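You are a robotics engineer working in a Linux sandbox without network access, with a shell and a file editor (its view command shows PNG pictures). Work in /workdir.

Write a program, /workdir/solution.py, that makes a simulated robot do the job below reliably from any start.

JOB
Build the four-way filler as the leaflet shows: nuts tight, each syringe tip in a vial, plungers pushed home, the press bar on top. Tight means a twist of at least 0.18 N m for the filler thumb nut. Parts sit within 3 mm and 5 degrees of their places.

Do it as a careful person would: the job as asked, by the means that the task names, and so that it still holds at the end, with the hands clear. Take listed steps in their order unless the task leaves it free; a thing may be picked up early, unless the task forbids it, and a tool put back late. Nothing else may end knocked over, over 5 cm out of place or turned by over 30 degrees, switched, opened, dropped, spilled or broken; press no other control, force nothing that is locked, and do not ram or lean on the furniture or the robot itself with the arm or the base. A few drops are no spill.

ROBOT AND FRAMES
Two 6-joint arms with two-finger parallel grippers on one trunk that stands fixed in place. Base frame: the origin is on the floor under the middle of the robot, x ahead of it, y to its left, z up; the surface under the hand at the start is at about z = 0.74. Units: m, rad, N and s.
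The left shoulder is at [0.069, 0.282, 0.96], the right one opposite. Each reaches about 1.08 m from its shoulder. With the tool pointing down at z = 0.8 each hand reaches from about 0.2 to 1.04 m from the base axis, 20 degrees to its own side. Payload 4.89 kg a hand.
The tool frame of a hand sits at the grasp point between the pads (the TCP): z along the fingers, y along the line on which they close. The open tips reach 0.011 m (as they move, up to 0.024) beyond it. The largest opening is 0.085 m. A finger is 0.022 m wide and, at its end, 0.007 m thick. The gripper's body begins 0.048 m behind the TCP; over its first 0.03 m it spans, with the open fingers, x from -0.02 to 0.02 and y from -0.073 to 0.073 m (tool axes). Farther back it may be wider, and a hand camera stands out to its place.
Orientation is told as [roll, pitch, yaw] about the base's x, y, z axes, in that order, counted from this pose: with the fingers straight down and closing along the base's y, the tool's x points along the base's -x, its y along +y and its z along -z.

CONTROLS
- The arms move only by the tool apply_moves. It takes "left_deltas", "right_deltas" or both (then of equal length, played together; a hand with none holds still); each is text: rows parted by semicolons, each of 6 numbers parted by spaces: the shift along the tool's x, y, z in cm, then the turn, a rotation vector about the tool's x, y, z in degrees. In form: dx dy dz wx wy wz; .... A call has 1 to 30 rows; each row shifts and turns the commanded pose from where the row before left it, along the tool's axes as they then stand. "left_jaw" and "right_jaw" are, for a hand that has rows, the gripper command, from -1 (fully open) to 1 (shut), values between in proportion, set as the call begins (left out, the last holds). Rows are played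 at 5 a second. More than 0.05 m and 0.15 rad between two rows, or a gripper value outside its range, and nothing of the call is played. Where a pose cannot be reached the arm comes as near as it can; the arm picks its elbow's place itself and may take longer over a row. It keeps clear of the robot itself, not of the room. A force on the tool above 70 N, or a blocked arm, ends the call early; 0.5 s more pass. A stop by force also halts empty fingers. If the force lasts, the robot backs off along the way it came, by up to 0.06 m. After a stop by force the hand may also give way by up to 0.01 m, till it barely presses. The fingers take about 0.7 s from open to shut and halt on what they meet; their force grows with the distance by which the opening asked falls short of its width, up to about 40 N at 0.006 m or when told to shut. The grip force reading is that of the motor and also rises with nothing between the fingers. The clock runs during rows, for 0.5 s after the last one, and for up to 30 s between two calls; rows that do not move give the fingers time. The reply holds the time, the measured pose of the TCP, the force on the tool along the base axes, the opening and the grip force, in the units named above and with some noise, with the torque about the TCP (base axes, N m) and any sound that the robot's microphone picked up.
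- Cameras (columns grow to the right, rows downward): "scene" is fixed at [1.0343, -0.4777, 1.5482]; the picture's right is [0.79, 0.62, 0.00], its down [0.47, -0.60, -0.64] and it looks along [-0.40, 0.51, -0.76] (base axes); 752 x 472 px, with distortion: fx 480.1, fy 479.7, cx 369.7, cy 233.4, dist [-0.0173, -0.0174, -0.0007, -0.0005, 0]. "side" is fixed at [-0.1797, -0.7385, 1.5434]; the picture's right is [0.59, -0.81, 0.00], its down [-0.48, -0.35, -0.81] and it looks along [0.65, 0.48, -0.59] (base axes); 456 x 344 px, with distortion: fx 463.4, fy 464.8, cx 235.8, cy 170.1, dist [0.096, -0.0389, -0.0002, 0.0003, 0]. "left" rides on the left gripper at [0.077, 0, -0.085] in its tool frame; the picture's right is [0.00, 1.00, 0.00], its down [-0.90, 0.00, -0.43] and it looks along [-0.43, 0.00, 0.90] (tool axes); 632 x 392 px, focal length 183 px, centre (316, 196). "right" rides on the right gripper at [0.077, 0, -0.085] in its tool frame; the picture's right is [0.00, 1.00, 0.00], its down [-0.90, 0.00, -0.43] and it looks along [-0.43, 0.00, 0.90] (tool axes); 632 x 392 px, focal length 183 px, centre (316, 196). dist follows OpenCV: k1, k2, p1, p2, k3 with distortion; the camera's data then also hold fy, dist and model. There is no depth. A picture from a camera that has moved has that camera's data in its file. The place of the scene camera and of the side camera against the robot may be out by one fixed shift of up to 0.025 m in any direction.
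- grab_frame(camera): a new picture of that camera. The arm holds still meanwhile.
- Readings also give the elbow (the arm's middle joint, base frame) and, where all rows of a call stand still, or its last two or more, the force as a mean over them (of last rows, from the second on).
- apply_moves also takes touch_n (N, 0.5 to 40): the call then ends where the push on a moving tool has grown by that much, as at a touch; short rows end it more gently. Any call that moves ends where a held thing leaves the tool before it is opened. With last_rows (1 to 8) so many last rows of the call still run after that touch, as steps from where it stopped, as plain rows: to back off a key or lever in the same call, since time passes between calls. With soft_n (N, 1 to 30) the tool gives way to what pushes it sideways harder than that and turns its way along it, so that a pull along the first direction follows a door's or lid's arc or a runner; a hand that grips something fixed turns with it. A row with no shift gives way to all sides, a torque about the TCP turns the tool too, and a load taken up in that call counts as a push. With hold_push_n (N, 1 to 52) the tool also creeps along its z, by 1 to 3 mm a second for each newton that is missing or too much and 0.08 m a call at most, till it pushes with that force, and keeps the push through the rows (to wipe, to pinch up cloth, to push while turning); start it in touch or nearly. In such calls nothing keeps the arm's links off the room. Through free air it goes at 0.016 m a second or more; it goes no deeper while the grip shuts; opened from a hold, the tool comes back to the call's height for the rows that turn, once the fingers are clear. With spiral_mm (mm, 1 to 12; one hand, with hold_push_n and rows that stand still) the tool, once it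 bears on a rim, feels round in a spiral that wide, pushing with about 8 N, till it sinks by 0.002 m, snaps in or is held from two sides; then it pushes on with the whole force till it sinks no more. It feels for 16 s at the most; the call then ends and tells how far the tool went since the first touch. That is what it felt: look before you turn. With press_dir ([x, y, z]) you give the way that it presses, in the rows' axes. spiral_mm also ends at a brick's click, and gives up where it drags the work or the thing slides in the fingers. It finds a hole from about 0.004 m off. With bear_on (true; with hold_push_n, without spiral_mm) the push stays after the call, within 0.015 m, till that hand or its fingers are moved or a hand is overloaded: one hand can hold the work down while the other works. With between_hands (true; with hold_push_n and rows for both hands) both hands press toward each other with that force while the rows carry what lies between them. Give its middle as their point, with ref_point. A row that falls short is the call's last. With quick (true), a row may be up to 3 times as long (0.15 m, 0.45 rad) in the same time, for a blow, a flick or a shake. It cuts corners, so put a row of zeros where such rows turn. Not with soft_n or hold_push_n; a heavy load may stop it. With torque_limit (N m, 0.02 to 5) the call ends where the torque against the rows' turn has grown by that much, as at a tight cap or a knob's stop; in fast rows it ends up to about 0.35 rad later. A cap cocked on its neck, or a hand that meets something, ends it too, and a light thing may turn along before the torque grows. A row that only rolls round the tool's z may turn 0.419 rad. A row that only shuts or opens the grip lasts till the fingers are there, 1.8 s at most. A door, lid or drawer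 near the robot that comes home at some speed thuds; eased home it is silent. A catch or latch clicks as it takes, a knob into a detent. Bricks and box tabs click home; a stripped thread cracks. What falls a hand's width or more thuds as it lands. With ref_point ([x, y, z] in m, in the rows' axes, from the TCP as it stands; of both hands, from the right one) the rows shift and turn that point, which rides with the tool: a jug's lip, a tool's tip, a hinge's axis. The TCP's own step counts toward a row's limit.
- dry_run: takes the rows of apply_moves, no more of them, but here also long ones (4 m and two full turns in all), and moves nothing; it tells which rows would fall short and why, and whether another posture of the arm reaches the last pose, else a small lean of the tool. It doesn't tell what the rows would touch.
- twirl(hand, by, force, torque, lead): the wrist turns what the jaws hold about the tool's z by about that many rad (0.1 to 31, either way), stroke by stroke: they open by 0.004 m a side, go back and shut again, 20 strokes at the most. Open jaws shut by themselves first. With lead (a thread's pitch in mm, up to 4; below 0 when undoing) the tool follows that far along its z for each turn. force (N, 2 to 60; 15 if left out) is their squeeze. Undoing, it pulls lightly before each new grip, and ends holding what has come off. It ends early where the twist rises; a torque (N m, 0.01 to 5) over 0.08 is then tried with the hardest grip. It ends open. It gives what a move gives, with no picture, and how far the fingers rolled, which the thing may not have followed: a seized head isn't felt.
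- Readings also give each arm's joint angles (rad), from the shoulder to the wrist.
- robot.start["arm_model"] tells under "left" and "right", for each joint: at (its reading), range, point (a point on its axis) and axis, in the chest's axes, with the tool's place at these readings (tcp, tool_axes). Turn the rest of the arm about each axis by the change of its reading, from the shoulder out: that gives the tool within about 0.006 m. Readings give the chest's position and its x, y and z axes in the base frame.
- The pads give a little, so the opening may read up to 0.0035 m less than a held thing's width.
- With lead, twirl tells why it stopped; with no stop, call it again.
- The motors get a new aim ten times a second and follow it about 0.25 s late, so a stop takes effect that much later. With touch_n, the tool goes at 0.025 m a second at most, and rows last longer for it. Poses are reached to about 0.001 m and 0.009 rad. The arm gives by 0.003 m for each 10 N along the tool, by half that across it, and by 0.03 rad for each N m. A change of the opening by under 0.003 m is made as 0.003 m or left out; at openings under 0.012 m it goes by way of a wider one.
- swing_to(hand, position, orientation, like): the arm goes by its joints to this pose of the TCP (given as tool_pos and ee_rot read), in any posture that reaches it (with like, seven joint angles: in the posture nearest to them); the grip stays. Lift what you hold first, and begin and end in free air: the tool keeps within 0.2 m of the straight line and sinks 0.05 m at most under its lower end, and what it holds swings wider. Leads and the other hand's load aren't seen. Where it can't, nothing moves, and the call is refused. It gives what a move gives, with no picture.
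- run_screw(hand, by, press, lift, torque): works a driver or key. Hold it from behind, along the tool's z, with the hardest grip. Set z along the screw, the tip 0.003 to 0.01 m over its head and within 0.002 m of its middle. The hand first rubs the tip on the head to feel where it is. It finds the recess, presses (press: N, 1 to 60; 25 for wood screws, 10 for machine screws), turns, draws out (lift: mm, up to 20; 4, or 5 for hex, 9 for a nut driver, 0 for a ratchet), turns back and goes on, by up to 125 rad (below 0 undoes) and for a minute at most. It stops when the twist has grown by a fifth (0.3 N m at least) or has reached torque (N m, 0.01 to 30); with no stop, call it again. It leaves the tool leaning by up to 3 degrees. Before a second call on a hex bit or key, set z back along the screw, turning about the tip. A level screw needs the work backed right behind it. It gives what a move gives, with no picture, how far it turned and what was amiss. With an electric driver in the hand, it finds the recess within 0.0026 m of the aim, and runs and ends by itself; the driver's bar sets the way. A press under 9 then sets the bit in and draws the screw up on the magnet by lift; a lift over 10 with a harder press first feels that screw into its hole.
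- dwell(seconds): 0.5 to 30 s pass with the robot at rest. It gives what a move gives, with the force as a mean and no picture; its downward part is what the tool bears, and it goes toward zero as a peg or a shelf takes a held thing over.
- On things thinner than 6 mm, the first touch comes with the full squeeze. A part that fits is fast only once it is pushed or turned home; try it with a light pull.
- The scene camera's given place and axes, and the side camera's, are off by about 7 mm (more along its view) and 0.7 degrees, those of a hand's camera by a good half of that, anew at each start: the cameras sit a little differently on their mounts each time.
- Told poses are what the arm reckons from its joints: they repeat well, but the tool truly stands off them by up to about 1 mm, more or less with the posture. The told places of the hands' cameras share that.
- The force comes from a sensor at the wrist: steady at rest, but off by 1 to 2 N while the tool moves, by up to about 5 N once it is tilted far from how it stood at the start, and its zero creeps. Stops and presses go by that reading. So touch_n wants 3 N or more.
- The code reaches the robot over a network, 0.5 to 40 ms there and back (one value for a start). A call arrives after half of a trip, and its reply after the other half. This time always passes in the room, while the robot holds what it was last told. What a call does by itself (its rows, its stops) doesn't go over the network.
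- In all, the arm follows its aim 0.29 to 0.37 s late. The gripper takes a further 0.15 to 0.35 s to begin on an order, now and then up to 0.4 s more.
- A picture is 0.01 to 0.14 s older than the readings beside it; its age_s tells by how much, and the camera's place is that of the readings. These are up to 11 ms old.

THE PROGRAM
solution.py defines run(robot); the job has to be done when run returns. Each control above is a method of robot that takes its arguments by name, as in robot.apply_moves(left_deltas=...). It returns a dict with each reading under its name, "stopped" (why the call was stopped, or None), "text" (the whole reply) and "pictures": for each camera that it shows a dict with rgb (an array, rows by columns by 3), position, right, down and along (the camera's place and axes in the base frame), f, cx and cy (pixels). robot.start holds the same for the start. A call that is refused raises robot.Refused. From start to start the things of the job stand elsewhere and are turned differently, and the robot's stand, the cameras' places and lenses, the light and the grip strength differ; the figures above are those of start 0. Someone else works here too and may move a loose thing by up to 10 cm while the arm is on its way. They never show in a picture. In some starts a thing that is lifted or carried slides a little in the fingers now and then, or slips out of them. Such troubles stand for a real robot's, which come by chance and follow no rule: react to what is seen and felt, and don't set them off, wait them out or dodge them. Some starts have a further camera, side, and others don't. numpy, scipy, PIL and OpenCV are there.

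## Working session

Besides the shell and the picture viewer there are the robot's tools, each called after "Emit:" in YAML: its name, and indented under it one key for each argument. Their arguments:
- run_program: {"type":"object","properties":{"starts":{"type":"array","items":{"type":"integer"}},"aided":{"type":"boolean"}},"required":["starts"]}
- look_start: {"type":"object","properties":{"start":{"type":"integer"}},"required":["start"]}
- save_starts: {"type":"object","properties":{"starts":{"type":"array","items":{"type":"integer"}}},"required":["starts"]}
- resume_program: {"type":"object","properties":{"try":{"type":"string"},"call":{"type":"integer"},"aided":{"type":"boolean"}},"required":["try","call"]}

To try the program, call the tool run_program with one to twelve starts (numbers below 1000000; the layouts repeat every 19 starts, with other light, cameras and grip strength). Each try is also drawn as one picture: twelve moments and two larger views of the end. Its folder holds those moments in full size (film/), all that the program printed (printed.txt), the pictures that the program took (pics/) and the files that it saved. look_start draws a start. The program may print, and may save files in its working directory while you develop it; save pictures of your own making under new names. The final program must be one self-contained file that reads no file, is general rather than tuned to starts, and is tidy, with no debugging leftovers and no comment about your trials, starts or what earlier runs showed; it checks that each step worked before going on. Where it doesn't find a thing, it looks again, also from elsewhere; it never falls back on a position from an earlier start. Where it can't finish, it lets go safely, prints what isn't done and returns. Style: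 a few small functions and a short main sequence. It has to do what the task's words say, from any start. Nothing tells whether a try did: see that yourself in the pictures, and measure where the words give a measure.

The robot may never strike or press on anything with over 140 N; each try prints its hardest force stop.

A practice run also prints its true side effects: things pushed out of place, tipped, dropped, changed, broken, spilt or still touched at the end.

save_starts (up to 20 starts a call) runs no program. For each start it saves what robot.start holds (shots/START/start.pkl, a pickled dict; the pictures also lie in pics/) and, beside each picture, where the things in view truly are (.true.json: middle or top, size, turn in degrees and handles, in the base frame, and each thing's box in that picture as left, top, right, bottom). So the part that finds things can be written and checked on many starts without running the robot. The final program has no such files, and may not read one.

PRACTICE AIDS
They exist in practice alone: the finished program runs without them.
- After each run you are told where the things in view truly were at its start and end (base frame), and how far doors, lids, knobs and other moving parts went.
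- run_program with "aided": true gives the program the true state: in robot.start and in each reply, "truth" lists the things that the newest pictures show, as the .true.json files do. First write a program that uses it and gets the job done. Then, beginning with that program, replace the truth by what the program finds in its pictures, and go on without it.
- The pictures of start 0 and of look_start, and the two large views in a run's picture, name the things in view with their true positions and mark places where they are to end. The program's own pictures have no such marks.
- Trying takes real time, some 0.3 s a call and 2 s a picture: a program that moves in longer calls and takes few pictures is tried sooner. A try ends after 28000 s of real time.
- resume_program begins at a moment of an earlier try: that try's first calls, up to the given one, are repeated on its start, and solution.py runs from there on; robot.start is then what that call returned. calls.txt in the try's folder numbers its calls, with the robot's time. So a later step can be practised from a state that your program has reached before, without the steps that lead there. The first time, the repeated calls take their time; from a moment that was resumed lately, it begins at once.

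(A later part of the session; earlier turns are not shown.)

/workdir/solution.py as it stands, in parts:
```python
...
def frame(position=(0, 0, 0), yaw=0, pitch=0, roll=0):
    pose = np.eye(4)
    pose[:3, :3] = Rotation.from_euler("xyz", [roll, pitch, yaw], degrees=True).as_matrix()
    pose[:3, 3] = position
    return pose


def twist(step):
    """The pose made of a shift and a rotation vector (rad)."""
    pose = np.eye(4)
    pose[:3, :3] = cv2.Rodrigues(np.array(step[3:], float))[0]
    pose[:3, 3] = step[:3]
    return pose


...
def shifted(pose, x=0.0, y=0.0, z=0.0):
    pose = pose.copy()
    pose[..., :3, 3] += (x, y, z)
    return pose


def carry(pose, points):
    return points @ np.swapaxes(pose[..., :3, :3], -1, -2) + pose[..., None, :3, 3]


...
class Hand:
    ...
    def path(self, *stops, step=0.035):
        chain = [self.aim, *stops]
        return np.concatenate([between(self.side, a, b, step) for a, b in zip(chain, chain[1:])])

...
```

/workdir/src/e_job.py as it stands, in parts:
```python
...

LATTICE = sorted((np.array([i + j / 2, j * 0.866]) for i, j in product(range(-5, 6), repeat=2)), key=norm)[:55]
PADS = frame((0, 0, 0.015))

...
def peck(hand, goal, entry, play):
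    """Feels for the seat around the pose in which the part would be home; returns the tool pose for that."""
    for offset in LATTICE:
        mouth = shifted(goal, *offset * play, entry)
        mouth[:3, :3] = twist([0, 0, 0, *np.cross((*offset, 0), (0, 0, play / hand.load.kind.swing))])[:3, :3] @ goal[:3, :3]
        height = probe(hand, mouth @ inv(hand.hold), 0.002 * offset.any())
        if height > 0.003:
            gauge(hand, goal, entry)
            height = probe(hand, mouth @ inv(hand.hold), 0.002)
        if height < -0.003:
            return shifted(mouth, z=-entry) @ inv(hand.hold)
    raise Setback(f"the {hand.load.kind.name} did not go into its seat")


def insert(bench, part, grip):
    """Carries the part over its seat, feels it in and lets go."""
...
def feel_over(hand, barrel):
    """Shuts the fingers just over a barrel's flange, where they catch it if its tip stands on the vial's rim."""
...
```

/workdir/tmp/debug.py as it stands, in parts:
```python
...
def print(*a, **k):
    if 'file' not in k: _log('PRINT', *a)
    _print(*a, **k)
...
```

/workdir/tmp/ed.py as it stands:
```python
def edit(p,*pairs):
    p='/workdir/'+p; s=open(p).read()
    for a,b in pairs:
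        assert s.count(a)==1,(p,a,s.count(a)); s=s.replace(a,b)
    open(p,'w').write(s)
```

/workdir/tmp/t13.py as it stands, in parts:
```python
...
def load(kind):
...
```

Emit:
run_program:
  starts: [14,8,60,62]
  aided: true

```text
start 14: the program ran to its end; ended at 2586 s after 1027 calls; force stops 0; side effects: none; picture: runs/044_start14/film.png
truly, at the start (base frame, m): filler base middle [0.701, -0.189, 0.751], turned -93.0 degrees; filler upright middle [0.772, -0.414, 0.824], turned -74.0 degrees; filler upright middle [0.789, -0.476, 0.824], turned -74.0 degrees; syringe plate middle [0.654, -0.517, 0.76], turned -102.0 degrees; glass vial middle [0.674, 0.297, 0.773], turned 3.0 degrees; syringe barrel middle [0.799, 0.257, 0.789], turned -91.0 degrees; glass vial middle [0.787, -0.031, 0.773], turned -61.0 degrees; syringe barrel middle [0.798, 0.209, 0.789], turned -91.0 degrees; glass vial middle [0.499, 0.0, 0.773], turned 25.0 degrees; syringe barrel middle [0.797, 0.161, 0.789], turned -91.0 degrees; glass vial middle [0.505, -0.061, 0.773], turned 42.0 degrees; syringe barrel middle [0.796, 0.113, 0.789], turned -91.0 degrees; press bar middle [0.527, -0.524, 0.749], turned 82.0 degrees; filler thumb nut middle [0.559, -0.007, 0.748], turned -127.0 degrees; filler thumb nut middle [0.818, -0.225, 0.748], turned -24.0 degrees; filler plunger middle [0.664, 0.172, 0.791], turned -97.0 degrees
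truly, at the end (base frame, m): filler base middle [0.701, -0.189, 0.751], turned -93.0 degrees; filler upright middle [0.696, -0.294, 0.824], turned -93.0 degrees; filler upright middle [0.705, -0.084, 0.824], turned -93.0 degrees; syringe plate middle [0.7, -0.189, 0.885], turned 88.0 degrees; glass vial middle [0.704, -0.129, 0.779], turned 162.0 degrees; syringe barrel middle [0.703, -0.129, 0.848], turned -92.0 degrees; glass vial middle [0.698, -0.249, 0.779], turned 166.0 degrees; syringe barrel middle [0.701, -0.168, 0.848], turned 87.0 degrees; glass vial middle [0.702, -0.169, 0.779], turned -54.0 degrees; syringe barrel middle [0.699, -0.209, 0.848], turned -92.0 degrees; glass vial middle [0.7, -0.208, 0.779], turned 143.0 degrees; syringe barrel middle [0.698, -0.25, 0.848], turned -93.0 degrees; press bar middle [0.7, -0.189, 0.909], turned -92.0 degrees; filler thumb nut middle [0.705, -0.084, 0.897], turned 113.0 degrees; filler thumb nut middle [0.696, -0.294, 0.897], turned 142.0 degrees; filler plunger middle [0.703, -0.129, 0.86], turned 167.0 degrees
Setback: the upright slipped out of the fingers
Setback: the barrel did not go into its seat
Setback: the barrel's tip did not go into the vial
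Setback: the barrel slipped out of the fingers

start 8: the program ran to its end; ended at 2120 s after 761 calls; force stops 0; side effects: none; picture: runs/044_start8/film.png
truly, at the start (base frame, m): filler base middle [0.912, -0.033, 0.751], turned -90.0 degrees; filler upright middle [0.873, -0.247, 0.824], turned -97.0 degrees; filler upright middle [0.865, -0.31, 0.824], turned -97.0 degrees; syringe plate middle [0.776, -0.349, 0.76], turned -88.0 degrees; glass vial middle [0.625, -0.015, 0.773], turned -3.0 degrees; syringe barrel middle [0.904, 0.348, 0.789], turned -80.0 degrees; glass vial middle [0.6, 0.051, 0.773], turned -48.0 degrees; syringe barrel middle [0.912, 0.301, 0.789], turned -80.0 degrees; glass vial middle [0.703, 0.395, 0.773], turned -58.0 degrees; syringe barrel middle [0.921, 0.254, 0.789], turned -80.0 degrees; glass vial middle [0.788, 0.385, 0.773], turned 154.0 degrees; syringe barrel middle [0.929, 0.206, 0.789], turned -80.0 degrees; press bar middle [0.648, -0.32, 0.755], turned 78.0 degrees; filler thumb nut middle [0.66, -0.004, 0.753], turned 121.0 degrees; filler thumb nut middle [0.61, -0.191, 0.748], turned -174.0 degrees; filler plunger middle [0.772, 0.287, 0.791], turned -83.0 degrees
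truly, at the end (base frame, m): filler base middle [0.87, -0.044, 0.751], turned -80.0 degrees; filler upright middle [0.85, 0.059, 0.824], turned -80.0 degrees; filler upright middle [0.889, -0.147, 0.824], turned -80.0 degrees; syringe plate middle [0.87, -0.044, 0.885], turned -79.0 degrees; syringe barrel middle [0.881, -0.102, 0.848], turned 100.0 degrees; syringe barrel middle [0.873, -0.063, 0.848], turned -78.0 degrees; glass vial middle [0.88, -0.103, 0.779], turned 19.0 degrees; syringe barrel middle [0.866, -0.024, 0.848], turned -79.0 degrees; glass vial middle [0.874, -0.064, 0.779], turned 67.0 degrees; syringe barrel middle [0.859, 0.015, 0.848], turned -78.0 degrees; press bar middle [0.869, -0.042, 0.909], turned 101.0 degrees; filler thumb nut middle [0.85, 0.059, 0.897], turned -155.0 degrees; filler thumb nut middle [0.889, -0.147, 0.897], turned 157.0 degrees; filler plunger middle [0.881, -0.102, 0.86], turned -59.0 degrees; filler plunger middle [0.873, -0.063, 0.86], turned 130.0 degrees; filler plunger middle [0.866, -0.024, 0.86], turned -77.0 degrees

start 60: the program ran to its end; ended at 1837 s after 655 calls; force stops 0; side effects: none; picture: runs/044_start60/film.png
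truly, at the start (base frame, m): filler base middle [0.658, -0.118, 0.751], turned 85.0 degrees; filler upright middle [0.705, -0.39, 0.824], turned -93.0 degrees; filler upright middle [0.702, -0.454, 0.824], turned -93.0 degrees; syringe plate middle [0.594, -0.422, 0.76], turned -100.0 degrees; glass vial middle [0.516, 0.319, 0.773], turned 101.0 degrees; syringe barrel middle [0.706, 0.28, 0.789], turned -84.0 degrees; glass vial middle [0.559, 0.059, 0.773], turned -147.0 degrees; syringe barrel middle [0.711, 0.232, 0.789], turned -84.0 degrees; glass vial middle [0.757, 0.072, 0.773], turned 96.0 degrees; syringe barrel middle [0.716, 0.184, 0.789], turned -84.0 degrees; glass vial middle [0.476, -0.061, 0.773], turned -55.0 degrees; syringe barrel middle [0.722, 0.137, 0.789], turned -84.0 degrees; press bar middle [0.447, -0.433, 0.749], turned -117.0 degrees; filler thumb nut middle [0.538, 0.0, 0.748], turned 73.0 degrees; filler thumb nut middle [0.482, -0.283, 0.748], turned 167.0 degrees; filler plunger middle [0.634, 0.307, 0.791], turned -95.0 degrees
truly, at the end (base frame, m): filler base middle [0.658, -0.118, 0.751], turned 85.0 degrees; filler upright middle [0.649, -0.223, 0.824], turned -95.0 degrees; filler upright middle [0.667, -0.013, 0.824], turned -95.0 degrees; syringe plate middle [0.657, -0.118, 0.885], turned -95.0 degrees; glass vial middle [0.664, -0.059, 0.779], turned -139.0 degrees; syringe barrel middle [0.662, -0.058, 0.848], turned -95.0 degrees; glass vial middle [0.656, -0.138, 0.779], turned 141.0 degrees; syringe barrel middle [0.658, -0.098, 0.848], turned 84.0 degrees; glass vial middle [0.662, -0.099, 0.78], turned -65.0 degrees; syringe barrel middle [0.657, -0.138, 0.848], turned -94.0 degrees; glass vial middle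 [0.652, -0.178, 0.779], turned -5.0 degrees; syringe barrel middle [0.653, -0.177, 0.848], turned -95.0 degrees; press bar middle [0.658, -0.117, 0.909], turned -94.0 degrees; filler thumb nut middle [0.667, -0.013, 0.897], turned 53.0 degrees; filler thumb nut middle [0.649, -0.223, 0.897], turned -116.0 degrees; filler plunger middle [0.662, -0.058, 0.86], turned 84.0 degrees
Setback: the barrel's tip did not go into the vial

start 62: the program ran to its end; ended at 2086 s after 793 calls; force stops 0; side effects: none; picture: runs/044_start62/film.png
truly, at the start (base frame, m): filler base middle [0.819, -0.082, 0.751], turned -24.0 degrees; filler upright middle [0.932, -0.323, 0.824], turned -83.0 degrees; filler upright middle [0.94, -0.386, 0.824], turned -83.0 degrees; syringe plate middle [0.801, -0.461, 0.76], turned -81.0 degrees; glass vial middle [0.673, 0.097, 0.773], turned 117.0 degrees; syringe barrel middle [0.912, 0.256, 0.789], turned -74.0 degrees; glass vial middle [0.823, 0.263, 0.773], turned 109.0 degrees; syringe barrel middle [0.925, 0.21, 0.789], turned -74.0 degrees; glass vial middle [0.664, 0.043, 0.773], turned 130.0 degrees; syringe barrel middle [0.938, 0.164, 0.789], turned -74.0 degrees; glass vial middle [1.041, 0.121, 0.773], turned -140.0 degrees; syringe barrel middle [0.951, 0.118, 0.789], turned -74.0 degrees; press bar middle [0.677, -0.551, 0.752], turned -106.0 degrees; filler thumb nut middle [0.83, -0.214, 0.748], turned 168.0 degrees; filler thumb nut middle [1.024, -0.394, 0.748], turned -165.0 degrees; filler plunger middle [0.824, 0.205, 0.791], turned -86.0 degrees
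truly, at the end (base frame, m): filler base middle [0.787, -0.073, 0.751], turned -26.0 degrees; filler upright middle [0.692, -0.028, 0.824], turned -26.0 degrees; filler upright middle [0.882, -0.119, 0.824], turned -26.0 degrees; syringe plate middle [0.787, -0.073, 0.885], turned 155.0 degrees; glass vial middle [0.77, -0.065, 0.779], turned 105.0 degrees; syringe barrel middle [0.842, -0.099, 0.848], turned -26.0 degrees; glass vial middle [0.841, -0.099, 0.779], turned 155.0 degrees; syringe barrel middle [0.805, -0.082, 0.848], turned -25.0 degrees; glass vial middle [0.734, -0.048, 0.779], turned 153.0 degrees; syringe barrel middle [0.77, -0.064, 0.848], turned -25.0 degrees; glass vial middle [0.805, -0.083, 0.779], turned 134.0 degrees; syringe barrel middle [0.734, -0.047, 0.848], turned -25.0 degrees; press bar middle [0.788, -0.074, 0.909], turned 154.0 degrees; filler thumb nut middle [0.692, -0.028, 0.897], turned 134.0 degrees; filler thumb nut middle [0.882, -0.119, 0.897], turned 70.0 degrees; filler plunger middle [0.842, -0.099, 0.86], turned -48.0 degrees
Setback: the barrel's tip did not go into the vial
```

```bash
cd /workdir; for s in 14 8 60 62; do echo "=== $s"; awk '/mount ======== barrel/{p=1} /mount ======== plunger/{p=0} p' runs/044_start$s/log.txt | grep -v "found\|leaflet\|track_base\|fit pick\|pick gap\|in_seat\|fit find\|fit examine" | cut -c1-150; done; cat > tmp/t57.py <<'P'
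import pickle,sys,numpy as np
for d in sys.argv[1:]:
    V,F=pickle.load(open(d+'/dbg.pkl','rb')); print(d)
    for x in F:
        if x['who']=='peck' and x['kind']=='barrel' and x.get('found') is not None:
            v=x['views'][0]; goal=x['tool']@x['hold']
            if goal[2,3]<.79: continue
            T=[t for t in V[v+1]['truth'] or [] if t['name'].split()[-1] in('vial','barrel') and np.linalg.norm(t['centre'][:2]-goal[:2,3])<.014]
            print('  ',V[v]['call'],[(t['name'][-6:],(np.array(t['centre'])*1000).round().tolist(),t['tilt']) for t in T])
P
python3 tmp/t57.py runs/044_*
```

```text
=== 14
 317  1097 mount ======== barrel -60
 317  1097 plan right w29 tilt 15/15 seated True short 11 from[795.9 112.2 746. ] lean 0 to[ 697.6 -248.8  805. ]
 326  1123   fit see_load barrel v94 sup 0.22 pl 0.16 moved[ 0.1 -0.2 -0.5] err[-0.2  1.4 -1.2] tilt 0.2/0 yaw 0.2
 326  1123 ASKEW before peck
 436  1286   peck 55 5.1! 5.1! 5.0! .. 4.9! 5.0! 4.9!
 436  1286 PRINT Setback: the barrel did not go into its seat
 439  1292   fit see_load barrel v95 sup 0.42 pl 0.66 moved[ 0.4 -1.7 -0.3] err[-0.5  1.1 -0.3] tilt 1.8/2 yaw 0.1
 487  1366   peck 24 5.1! 4.9! 5.1! .. 4.8! 4.9! 0.5
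 487  1366   in at [ 0.4 -0.3 -0.1]
 488  1370 release 4.6! F[-1.4, 1.2, 2.0] M[-0.12, -0.19, -0.08]
 539  1472 mount ======== barrel -60
 539  1472 plan right w29 tilt 15/15 seated True short 11 from[796.7 111.2 746. ] lean 0 to[ 698.  -248.8  805. ]
 546  1513   fit see_load barrel v118 sup 0.24 pl 0.18 moved[ 0.1  0.3 -0.1] err[0.3 0.8 0.2] tilt 0.8/0 yaw 1.1
 546  1513 ASKEW before peck
 590  1580   peck 22 5.0! 5.2! 5.0! .. 4.9! 5.1! -0.4
 590  1580   in at [0.1 0.4 0.1]
 591  1585 release -0.1 F[-0.9, 1.7, 2.8] M[-0.26, -0.24, -0.1]
 594  1590   feel_over gap 0.0 low 1.6 F[-2.1, 0.8, 1.6]
 597  1592 mount ======== barrel -20
 597  1592 plan left w29 tilt 15/15 seated True short 11 from[796.8 160.  746. ] lean 0 to[ 699.7 -208.8  805. ]
 607  1621   fit see_load barrel v121 sup 0.33 pl 0.19 moved[-0.1  0.3 -0.5] err[0.  1.1 1.3] tilt 0.6/1 yaw -0.3
 611  1630   peck 2 5.0! -0.1 ..
 611  1630   in at [ 0.1 -0.2  0. ]
 611  1630 ASKEW after peck
 614  1636 release 0.0 F[-0.3, 0.0, 0.2] M[0.03, -0.07, 0.02]
 617  1641   feel_over gap 28.9 low 3.0 F[-0.2, 0.3, 0.7]
 617  1641 PRINT Setback: the barrel's tip did not go into the vial
 619  1646   fit see_load barrel v122 sup 0.96 pl 0.81 moved[-0.1  0.   1.2] err[-0.2  0.2  1.4] tilt 1.5/2 yaw 0.7
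 621  1652   peck 1 0.6 ..
 621  1652   in at [0. 0. 0.]
 622  1656 release 5.1! F[-0.7, 0.5, 0.4] M[-0.07, -0.08, 0.03]
 672  1750 mount ======== barrel -20
 672  1750 plan left w29 tilt 15/15 seated True short 11 from[795.8 160.3 746. ] lean 0 to[ 699.3 -208.8  805. ]
 683  1805   fit see_load barrel v145 sup 0.35 pl 0.21 moved[-0.2 -0.3  0. ] err[-0.5 -0.8  0.2] tilt 0.8/0 yaw -0.2
 685  1811   peck 1 -0.3 ..
 685  1811   in at [0. 0. 0.]
 686  1816 release -0.0 F[0.4, 0.3, 0.7] M[-0.03, 0.01, 0.0]
 689  1820   feel_over gap 0.0 low 2.3 F[0.4, -0.2, 0.1]
 692  1823 mount ======== barrel 20
 692  1823 plan left w29 tilt 15/15 seated True short 11 from[797.6 207.8 746. ] lean 0 to[ 700.8 -168.9  805. ]
 701  1845   fit see_load barrel v148 sup 0.29 pl 0.19 moved[-0.1 -0.1 -0.1] err[-0.8 -1.1 -0.6] tilt 0.5/1 yaw -0.3
 701  1845 ASKEW before peck
 757  1928   peck 28 5.4! 5.2! 5.3! .. 5.2! 5.2! -0.0
 757  1928   in at [ 0.4 -0.2  0. ]
 758  1934 release 0.2 F[0.2, -2.2, 1.3] M[-0.08, -0.03, 0.0]
 761  1938   feel_over gap 0.0 low 2.4 F[0.9, -0.2, 0.3]
 764  1941 mount ======== barrel 60
 764  1941 plan left w29 tilt 0/0 seated True short 8 from[798.5 255.8 746. ] lean 0 to[ 702.1 -128.9  805. ]
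 771  1956   * apply_moves stopped in row 12 (left hand): the held thing left the tool; the commanded pose is now the measured one [690.9  29.  892.8]
 771  1956 PRINT Setback: the barrel slipped out of the fingers
 819  2052 mount ======== barrel 60
 825  2090 plan right w21 tilt 25/60 seated True short 14 from[768.1  81.2 747.4] lean 85 to[ 702.1 -128.9  805. ]
 833  2118   fit see_load barrel v176 sup 0.41 pl 0.15 moved[ 1.6 -0.1 -2.2] err[ 2.3  0.3 -1.7] tilt 2.4/0 yaw -0.4
 835  2124   peck 1 -0.1 ..
 835  2124   in at [0. 0. 0.]
 836  2130 release -0.4 F[-0.2, 0.4, 0.4] M[-0.1, 0.05, -0.09]
 839  2134   feel_over gap 0.0 low 1.8 F[-1.0, 0.4, -0.4]
=== 8
 362  1235 mount ======== barrel -60
 362  1235 plan left w29 tilt 15/15 seated True short 11 from[928.9 206.6 746. ] lean 0 to[858.2  15.1 805. ]
 370  1257   fit see_load barrel v82 sup 0.13 pl 0.08 moved[-0.1  0.2 -0.2] err[ 0.5  0.5 -0.1] tilt 0.2/1 yaw 0.2
 370  1257 ASKEW before peck
 448  1377   peck 39 5.3! 5.3! 5.2! .. 5.2! 5.1! 0.7
 448  1377   in at [ 0.   0.6 -0.2]
 449  1383 release -0.7 F[0.7, -0.2, 0.2] M[0.03, 0.14, -0.02]
 452  1387   feel_over gap 0.0 low 2.5 F[0.0, 0.0, 0.4]
 455  1390 mount ======== barrel -20
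 455  1390 plan left w21 tilt 15/15 seated True short 11 from[920.1 254.  746. ] lean 0 to[865.5 -24.  805. ]
 462  1404   fit see_load barrel v85 sup 0.41 pl 0.29 moved[-0.8 -0.4  0.4] err[-1.6 -0.7  0. ] tilt 1.6/1 yaw -1.1
 462  1404 ASKEW before peck
 536  1520   peck 37 5.2! 5.2! 5.4! .. 5.2! 5.3! -0.1
 536  1520   in at [-0.5  0.  -0.2]
 537  1525 release -0.2 F[0.5, -0.9, 2.4] M[0.12, 0.18, 0.05]
 540  1530   feel_over gap 0.0 low 2.6 F[0.7, -1.0, 2.0]
 543  1532 mount ======== barrel 20
 543  1532 plan left w29 tilt 30/30 seated True short 13 from[911.7 301.4 746. ] lean 0 to[873.2 -63.3 805. ]
 550  1549   fit see_load barrel v88 sup 0.44 pl 0.23 moved[-0.6  2.2  1. ] err[-0.4  2.4  1. ] tilt 3.8/1 yaw -0.2
 552  1555   peck 1 -0.1 ..
 552  1555   in at [0. 0. 0.]
 552  1555 ASKEW after peck
 555  1562 release 1.2 F[2.1, -0.2, 2.6] M[-0.01, 0.06, -0.03]
 558  1567   feel_over gap 0.0 low 1.6 F[0.4, 0.1, -1.5]
 561  1569 mount ======== barrel 60
 561  1569 plan left w29 tilt 30/30 seated True short 12 from[903.1 348.4 746. ] lean 0 to[ 880.8 -102.5  805. ]
 570  1593   fit see_load barrel v91 sup 0.72 pl 0.40 moved[-0.4  1.7  0.2] err[-0.6  0.9  0.1] tilt 2.9/0 yaw -2.8
 572  1599   peck 1 -0.8 ..
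 572  1599   in at [0. 0. 0.]
 573  1604 release -0.2 F[0.4, -0.1, -0.7] M[-0.04, 0.07, -0.03]
 576  1608   feel_over gap 0.0 low 1.9 F[0.1, -1.1, -0.3]
=== 60
 272  1015 mount ======== barrel -60
 272  1015 plan left w29 tilt 0/0 seated True short 8 from[722.  137.1 746. ] lean 0 to[ 653.5 -177.4  805. ]
 280  1034   fit see_load barrel v72 sup 0.16 pl 0.06 moved[-0.1  0.3  0.1] err[0.7 0.6 0.5] tilt 0.1/1 yaw -0.8
 280  1034 ASKEW before peck
 326  1107   peck 23 5.0! 5.3! 5.2! .. 5.3! 5.2! -0.4
 326  1107   in at [-0.1  0.5 -0. ]
 327  1112 release -0.9 F[0.2, -0.6, -0.3] M[0.11, 0.02, 0.0]
 330  1116   feel_over gap 0.0 low 2.1 F[0.1, -0.6, -0.7]
 333  1119 mount ======== barrel -20
 333  1119 plan left w29 tilt 0/0 seated True short 8 from[716.8 184.7 746. ] lean 0 to[ 656.5 -137.6  805. ]
 340  1134   fit see_load barrel v75 sup 0.18 pl 0.04 moved[-0.1 -0.3 -0.4] err[ 1.3 -0.1 -0.1] tilt 0.2/1 yaw 0.2
 340  1134 ASKEW before peck
 426  1266   peck 43 5.1! 5.2! 5.3! .. 5.1! 5.0! 0.7
 426  1266   in at [-0.5  0.3 -0.1]
 427  1272 release -0.1 F[-0.3, -0.3, -0.1] M[0.14, 0.0, -0.01]
 430  1276   feel_over gap 0.0 low 2.6 F[-0.4, -0.7, -0.2]
 433  1279 mount ======== barrel 20
 433  1279 plan left w29 tilt 0/0 seated True short 8 from[711.5 232.4 746. ] lean 0 to[659.7 -97.9 805. ]
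 442  1302   fit see_load barrel v78 sup 0.33 pl 0.20 moved[0.  0.1 0.2] err[-0.6  0.6 -0.5] tilt 1.4/0 yaw -0.5
 446  1311   peck 2 3.6! 0.3 ..
 446  1311   in at [ 0.1 -0.2 -0. ]
 446  1311 ASKEW after peck
 449  1318 release 0.8 F[-0.2, -0.5, 0.1] M[0.07, -0.07, 0.0]
 452  1323   feel_over gap 28.8 low 2.8 F[-0.7, -0.3, -0.4]
 452  1323 PRINT Setback: the barrel's tip did not go into the vial
 453  1324   * apply_moves stopped in row 4 (left hand): the held thing left the tool; the commanded pose is now the measured one [ 658.6  -98.  1012.
 503  1431 mount ======== barrel 20
 503  1431 mount ======== barrel 60
 503  1431 plan left w29 tilt 0/0 seated True short 8 from[705.7 280.3 746. ] lean 0 to[662.9 -58.  805. ]
 513  1466   fit see_load barrel v101 sup 0.52 pl 0.22 moved[ 0.1 -0.1 -0. ] err[ 0.6 -0.1  0.3] tilt 0.9/0 yaw 0.2
 515  1472   peck 1 -0.6 ..
 515  1472   in at [0. 0. 0.]
 516  1478 release -0.9 F[-0.3, -0.7, -0.6] M[0.15, -0.06, 0.0]
 519  1482   feel_over gap 0.0 low 2.1 F[-0.2, -0.5, -0.6]
=== 62
 302  1115 mount ======== barrel -60
 302  1115 plan left w29 tilt 15/15 seated True short 11 from[950.1 116.8 746. ] lean 0 to[733.3 -48.1 805. ]
 310  1138   fit see_load barrel v84 sup 0.14 pl 0.06 moved[-0.4  0.2  0.3] err[-0.8  0.4  0.5] tilt 1.1/0 yaw 0.8
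 310  1138 ASKEW before peck
 366  1222   peck 28 5.3! 5.3! 5.3! .. 5.3! 5.3! 0.2
 366  1222   in at [ 0.4 -0.1  0.1]
 367  1228 release -0.5 F[-1.7, -0.2, 2.1] M[0.15, -0.17, 0.06]
 370  1232   feel_over gap 0.0 low 2.1 F[-1.6, 0.2, -0.1]
 373  1235 mount ======== barrel -20
 373  1235 plan left w29 tilt 15/15 seated True short 11 from[936.7 163.1 746. ] lean 0 to[769.3 -65.  805. ]
 380  1249   fit see_load barrel v87 sup 0.17 pl 0.11 moved[-0.7  0.3  0.6] err[-1.  -0.4  0.3] tilt 1.3/1 yaw -0.3
 380  1249 ASKEW before peck
 446  1352   peck 33 4.8! 4.9! 4.8! .. 4.8! 4.8! 0.5
 446  1352   in at [ 0.3  0.5 -0. ]
 447  1357 release -0.6 F[-0.9, 0.8, 0.2] M[-0.04, -0.12, 0.01]
 450  1361   feel_over gap 0.0 low 2.1 F[-1.4, 0.4, 0.2]
 453  1364 mount ======== barrel 20
 453  1364 plan left w29 tilt 15/15 seated True short 11 from[923.9 209.1 746. ] lean 0 to[805.2 -82.2 805. ]
 460  1379   fit see_load barrel v90 sup 0.28 pl 0.12 moved[ 0.2 -0.1  0. ] err[-0.1 -0.8  0.1] tilt 0.1/1 yaw 0.2
 462  1385   peck 1 -1.3 ..
 462  1385   in at [0. 0. 0.]
 462  1385 ASKEW after peck
 465  1392 release 0.5 F[-1.2, 0.0, 0.8] M[0.04, -0.1, 0.02]
 468  1396   feel_over gap 28.7 low 2.5 F[-1.8, 0.2, 0.5]
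 468  1396 PRINT Setback: the barrel's tip did not go into the vial
 470  1402   fit see_load barrel v91 sup 0.63 pl 0.74 moved[ 0.1 -0.4 -0.7] err[ 0.8 -0.4 -0.8] tilt 0.9/1 yaw -0.4
 472  1407   peck 1 1.1 ..
 472  1407   in at [0. 0. 0.]
 473  1412 release 5.4! F[-0.3, 0.5, 1.5] M[0.0, -0.07, 0.06]
 523  1506 mount ======== barrel 20
 523  1506 plan left w29 tilt 15/15 seated True short 11 from[926.6 212.3 746. ] lean 0 to[805.1 -81.9 805. ]
 532  1554   fit see_load barrel v114 sup 0.29 pl 0.12 moved[-0.1  0.  -0.2] err[-0.7  1.7  0.2] tilt 0.6/4 yaw -0.4
 548  1580   peck 8 5.4! 5.2! 5.2! .. 5.4! 5.3! 0.5
 548  1580   in at [ 0.  -0.3  0. ]
 549  1585 release -0.8 F[-1.8, 0.6, 0.5] M[0.0, -0.22, 0.02]
 552  1590   feel_over gap 0.0 low 1.9 F[-1.6, 0.8, 0.0]
 555  1592 mount ======== barrel 60
 555  1592 plan left w29 tilt 15/15 seated True short 11 from[911.5 255.7 746. ] lean 0 to[841.1 -99.  805. ]
 562  1608   fit see_load barrel v117 sup 0.46 pl 0.02 moved[ 0.1 -0.3 -0.2] err[ 0.6 -0.  -0.5] tilt 0.3/1 yaw 0.2
 562  1608 ASKEW before peck
 652  1746   peck 45 5.1! 5.3! 5.3! .. 4.8! 5.1! 0.5
 652  1746   in at [-0.2 -0.6 -0. ]
 653  1751 release -0.2 F[-1.2, 0.4, 2.3] M[0.02, -0.18, 0.01]
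 656  1756   feel_over gap 0.0 low 2.5 F[-1.1, 0.4, -0.1]
runs/044_start14
   546 [('s vial', [698.0, -249.0, 779.0], 0), ('barrel', [698.0, -250.0, 848.0], 0)]
   607 [('s vial', [700.0, -208.0, 779.0], 0)]
   683 [('barrel', [699.0, -208.0, 848.0], 0), ('s vial', [700.0, -208.0, 779.0], 0)]
   701 [('barrel', [700.0, -168.0, 848.0], 0), ('s vial', [702.0, -169.0, 779.0], 0)]
   833 [('s vial', [704.0, -129.0, 779.0], 0), ('barrel', [702.0, -128.0, 848.0], 0)]
runs/044_start60
   280 [('s vial', [652.0, -178.0, 779.0], 0), ('barrel', [653.0, -178.0, 848.0], 0)]
   340 [('s vial', [656.0, -138.0, 779.0], 0), ('barrel', [656.0, -138.0, 848.0], 0)]
   442 [('barrel', [656.0, -97.0, 850.0], 7), ('s vial', [660.0, -98.0, 779.0], 0)]
   513 [('s vial', [663.0, -59.0, 779.0], 0), ('barrel', [663.0, -58.0, 848.0], 0)]
runs/044_start62
   310 [('s vial', [734.0, -48.0, 779.0], 0), ('barrel', [733.0, -47.0, 848.0], 0)]
   380 [('s vial', [770.0, -65.0, 779.0], 0), ('barrel', [770.0, -64.0, 848.0], 0)]
   460 [('s vial', [805.0, -82.0, 779.0], 0)]
   532 [('barrel', [805.0, -81.0, 848.0], 0), ('s vial', [805.0, -82.0, 779.0], 0)]
   562 [('barrel', [842.0, -98.0, 848.0], 0), ('s vial', [841.0, -99.0, 779.0], 0)]
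runs/044_start8
   370 [('s vial', [858.0, 15.0, 779.0], 0), ('barrel', [858.0, 15.0, 848.0], 0)]
   462 [('s vial', [866.0, -24.0, 779.0], 0), ('barrel', [866.0, -24.0, 848.0], 0)]
   550 [('barrel', [874.0, -63.0, 848.0], 0), ('s vial', [873.0, -64.0, 779.0], 0)]
   570 [('barrel', [882.0, -102.0, 848.0], 0), ('s vial', [880.0, -103.0, 779.0], 0)]
```

```bash
cd /workdir && rm -rf tmp/src_044; cp -r src tmp/src_044
grep -h "held thing left" runs/*/log.txt | wc -l; for f in runs/0[34]*/log.txt; do grep -A1 "held thing left" $f | grep -B1 "barrel slipped" | grep -o "\[.*" | sed "s|^|$(basename $(dirname $f)) |"; done; awk '/did not go into the vial/{p=1} /mount ======== barrel 60/{p=0} p' runs/044_start60/log.txt | grep -v "leaflet\|found \(plunger\|bar\) " | cut -c1-200
```

```text
31
030_start32 [ 780.4 -169.3  964. ] heard: thud
031_start2 [700.6  59.9 996.4] heard: thud
043_start29 [923.7  19.5 852.9]
043_start29 [613.7 -51.9 820.4]
044_start14 [690.9  29.  892.8]
 452  1323 PRINT Setback: the barrel's tip did not go into the vial
 453  1324   * apply_moves stopped in row 4 (left hand): the held thing left the tool; the commanded pose is now the measured one [ 658.6  -98.  1012.1]
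 464  1359   fit in_seat flange v81 sup 0.48 pl 0.00 moved[ 1.  -0.9  0. ] 
 464  1359 in_seat True
 503  1431   found barrel 1.54[705.7,280.3,793.,]L0 err[-0.3  0.3  0. ] tilt 0.0/0 yaw 0.5
 503  1431 mount ======== barrel 20
```

```bash
cd /workdir && python3 - <<'P'
import sys; sys.path.insert(0,'tmp')
from ed import edit
edit('src/e_job.py',
('''    for offset in LATTICE:
        mouth = shifted(goal, *offset * play, entry)
        mouth[:3, :3] = twist([0, 0, 0, *np.cross((*offset, 0), (0, 0, play / hand.load.kind.swing))])[:3, :3] @ goal[:3, :3]
''','''    for offset in play * LATTICE:
        swing = np.cross((*offset, 0), (0, 0, 1 / hand.load.kind.swing))
        mouth = shifted(goal, *offset, entry) @ twist([0, 0, 0, *swing @ goal[:3, :3]])
'''),
('''LATTICE = sorted((np.array([i + j / 2, j * 0.866]) for i, j in product(range(-5, 6), repeat=2)), key=norm)[:55]
''','''LATTICE = np.array(sorted(((i + j / 2, j * 0.866) for i, j in product(range(-5, 6), repeat=2)), key=norm)[:55])
'''))
P
./build.sh && python3 - <<'P'
import sys; sys.path.insert(0,'/workdir')
import solution as m, numpy as np
goal=m.frame((.7,-.1,.805),-63); o=np.array([.002,-.001])
swing=np.cross((*o,0),(0,0,1/.085)); mouth=m.shifted(goal,*o,.074)@m.twist([0,0,0,*swing@goal[:3,:3]])
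print((m.carry(mouth,np.array([[0,0,0],[0,0,.085]]))-goal[:3,3]).round(5), m.LATTICE.shape, np.cross((*o,0),(0,0,1/np.inf)))
P
python3 -m pyflakes solution.py 2>/dev/null; grep -n "open(\|import " solution.py; awk 'length>132' solution.py | wc -l; rm -rf tmp/src_045 __pycache__; cp -r src tmp/src_045; cp solution.py tmp/solution_045.py; md5sum solution.py
```

```text
1492 lines
[[ 0.002   -0.001    0.074  ]
 [ 0.      -0.       0.15897]] (55, 2) [-0.  0.  0.]
7:from contextlib import suppress
8:from dataclasses import dataclass, field, replace
9:from functools import lru_cache
10:from itertools import product
12:import cv2
13:import numpy as np
14:from numpy.linalg import inv, norm
15:from scipy import ndimage
16:from scipy.sparse.csgraph import shortest_path
17:from scipy.spatial.transform import Rotation
1
8c080a22e6af0c8271d09adbff31e3bd  solution.py
```

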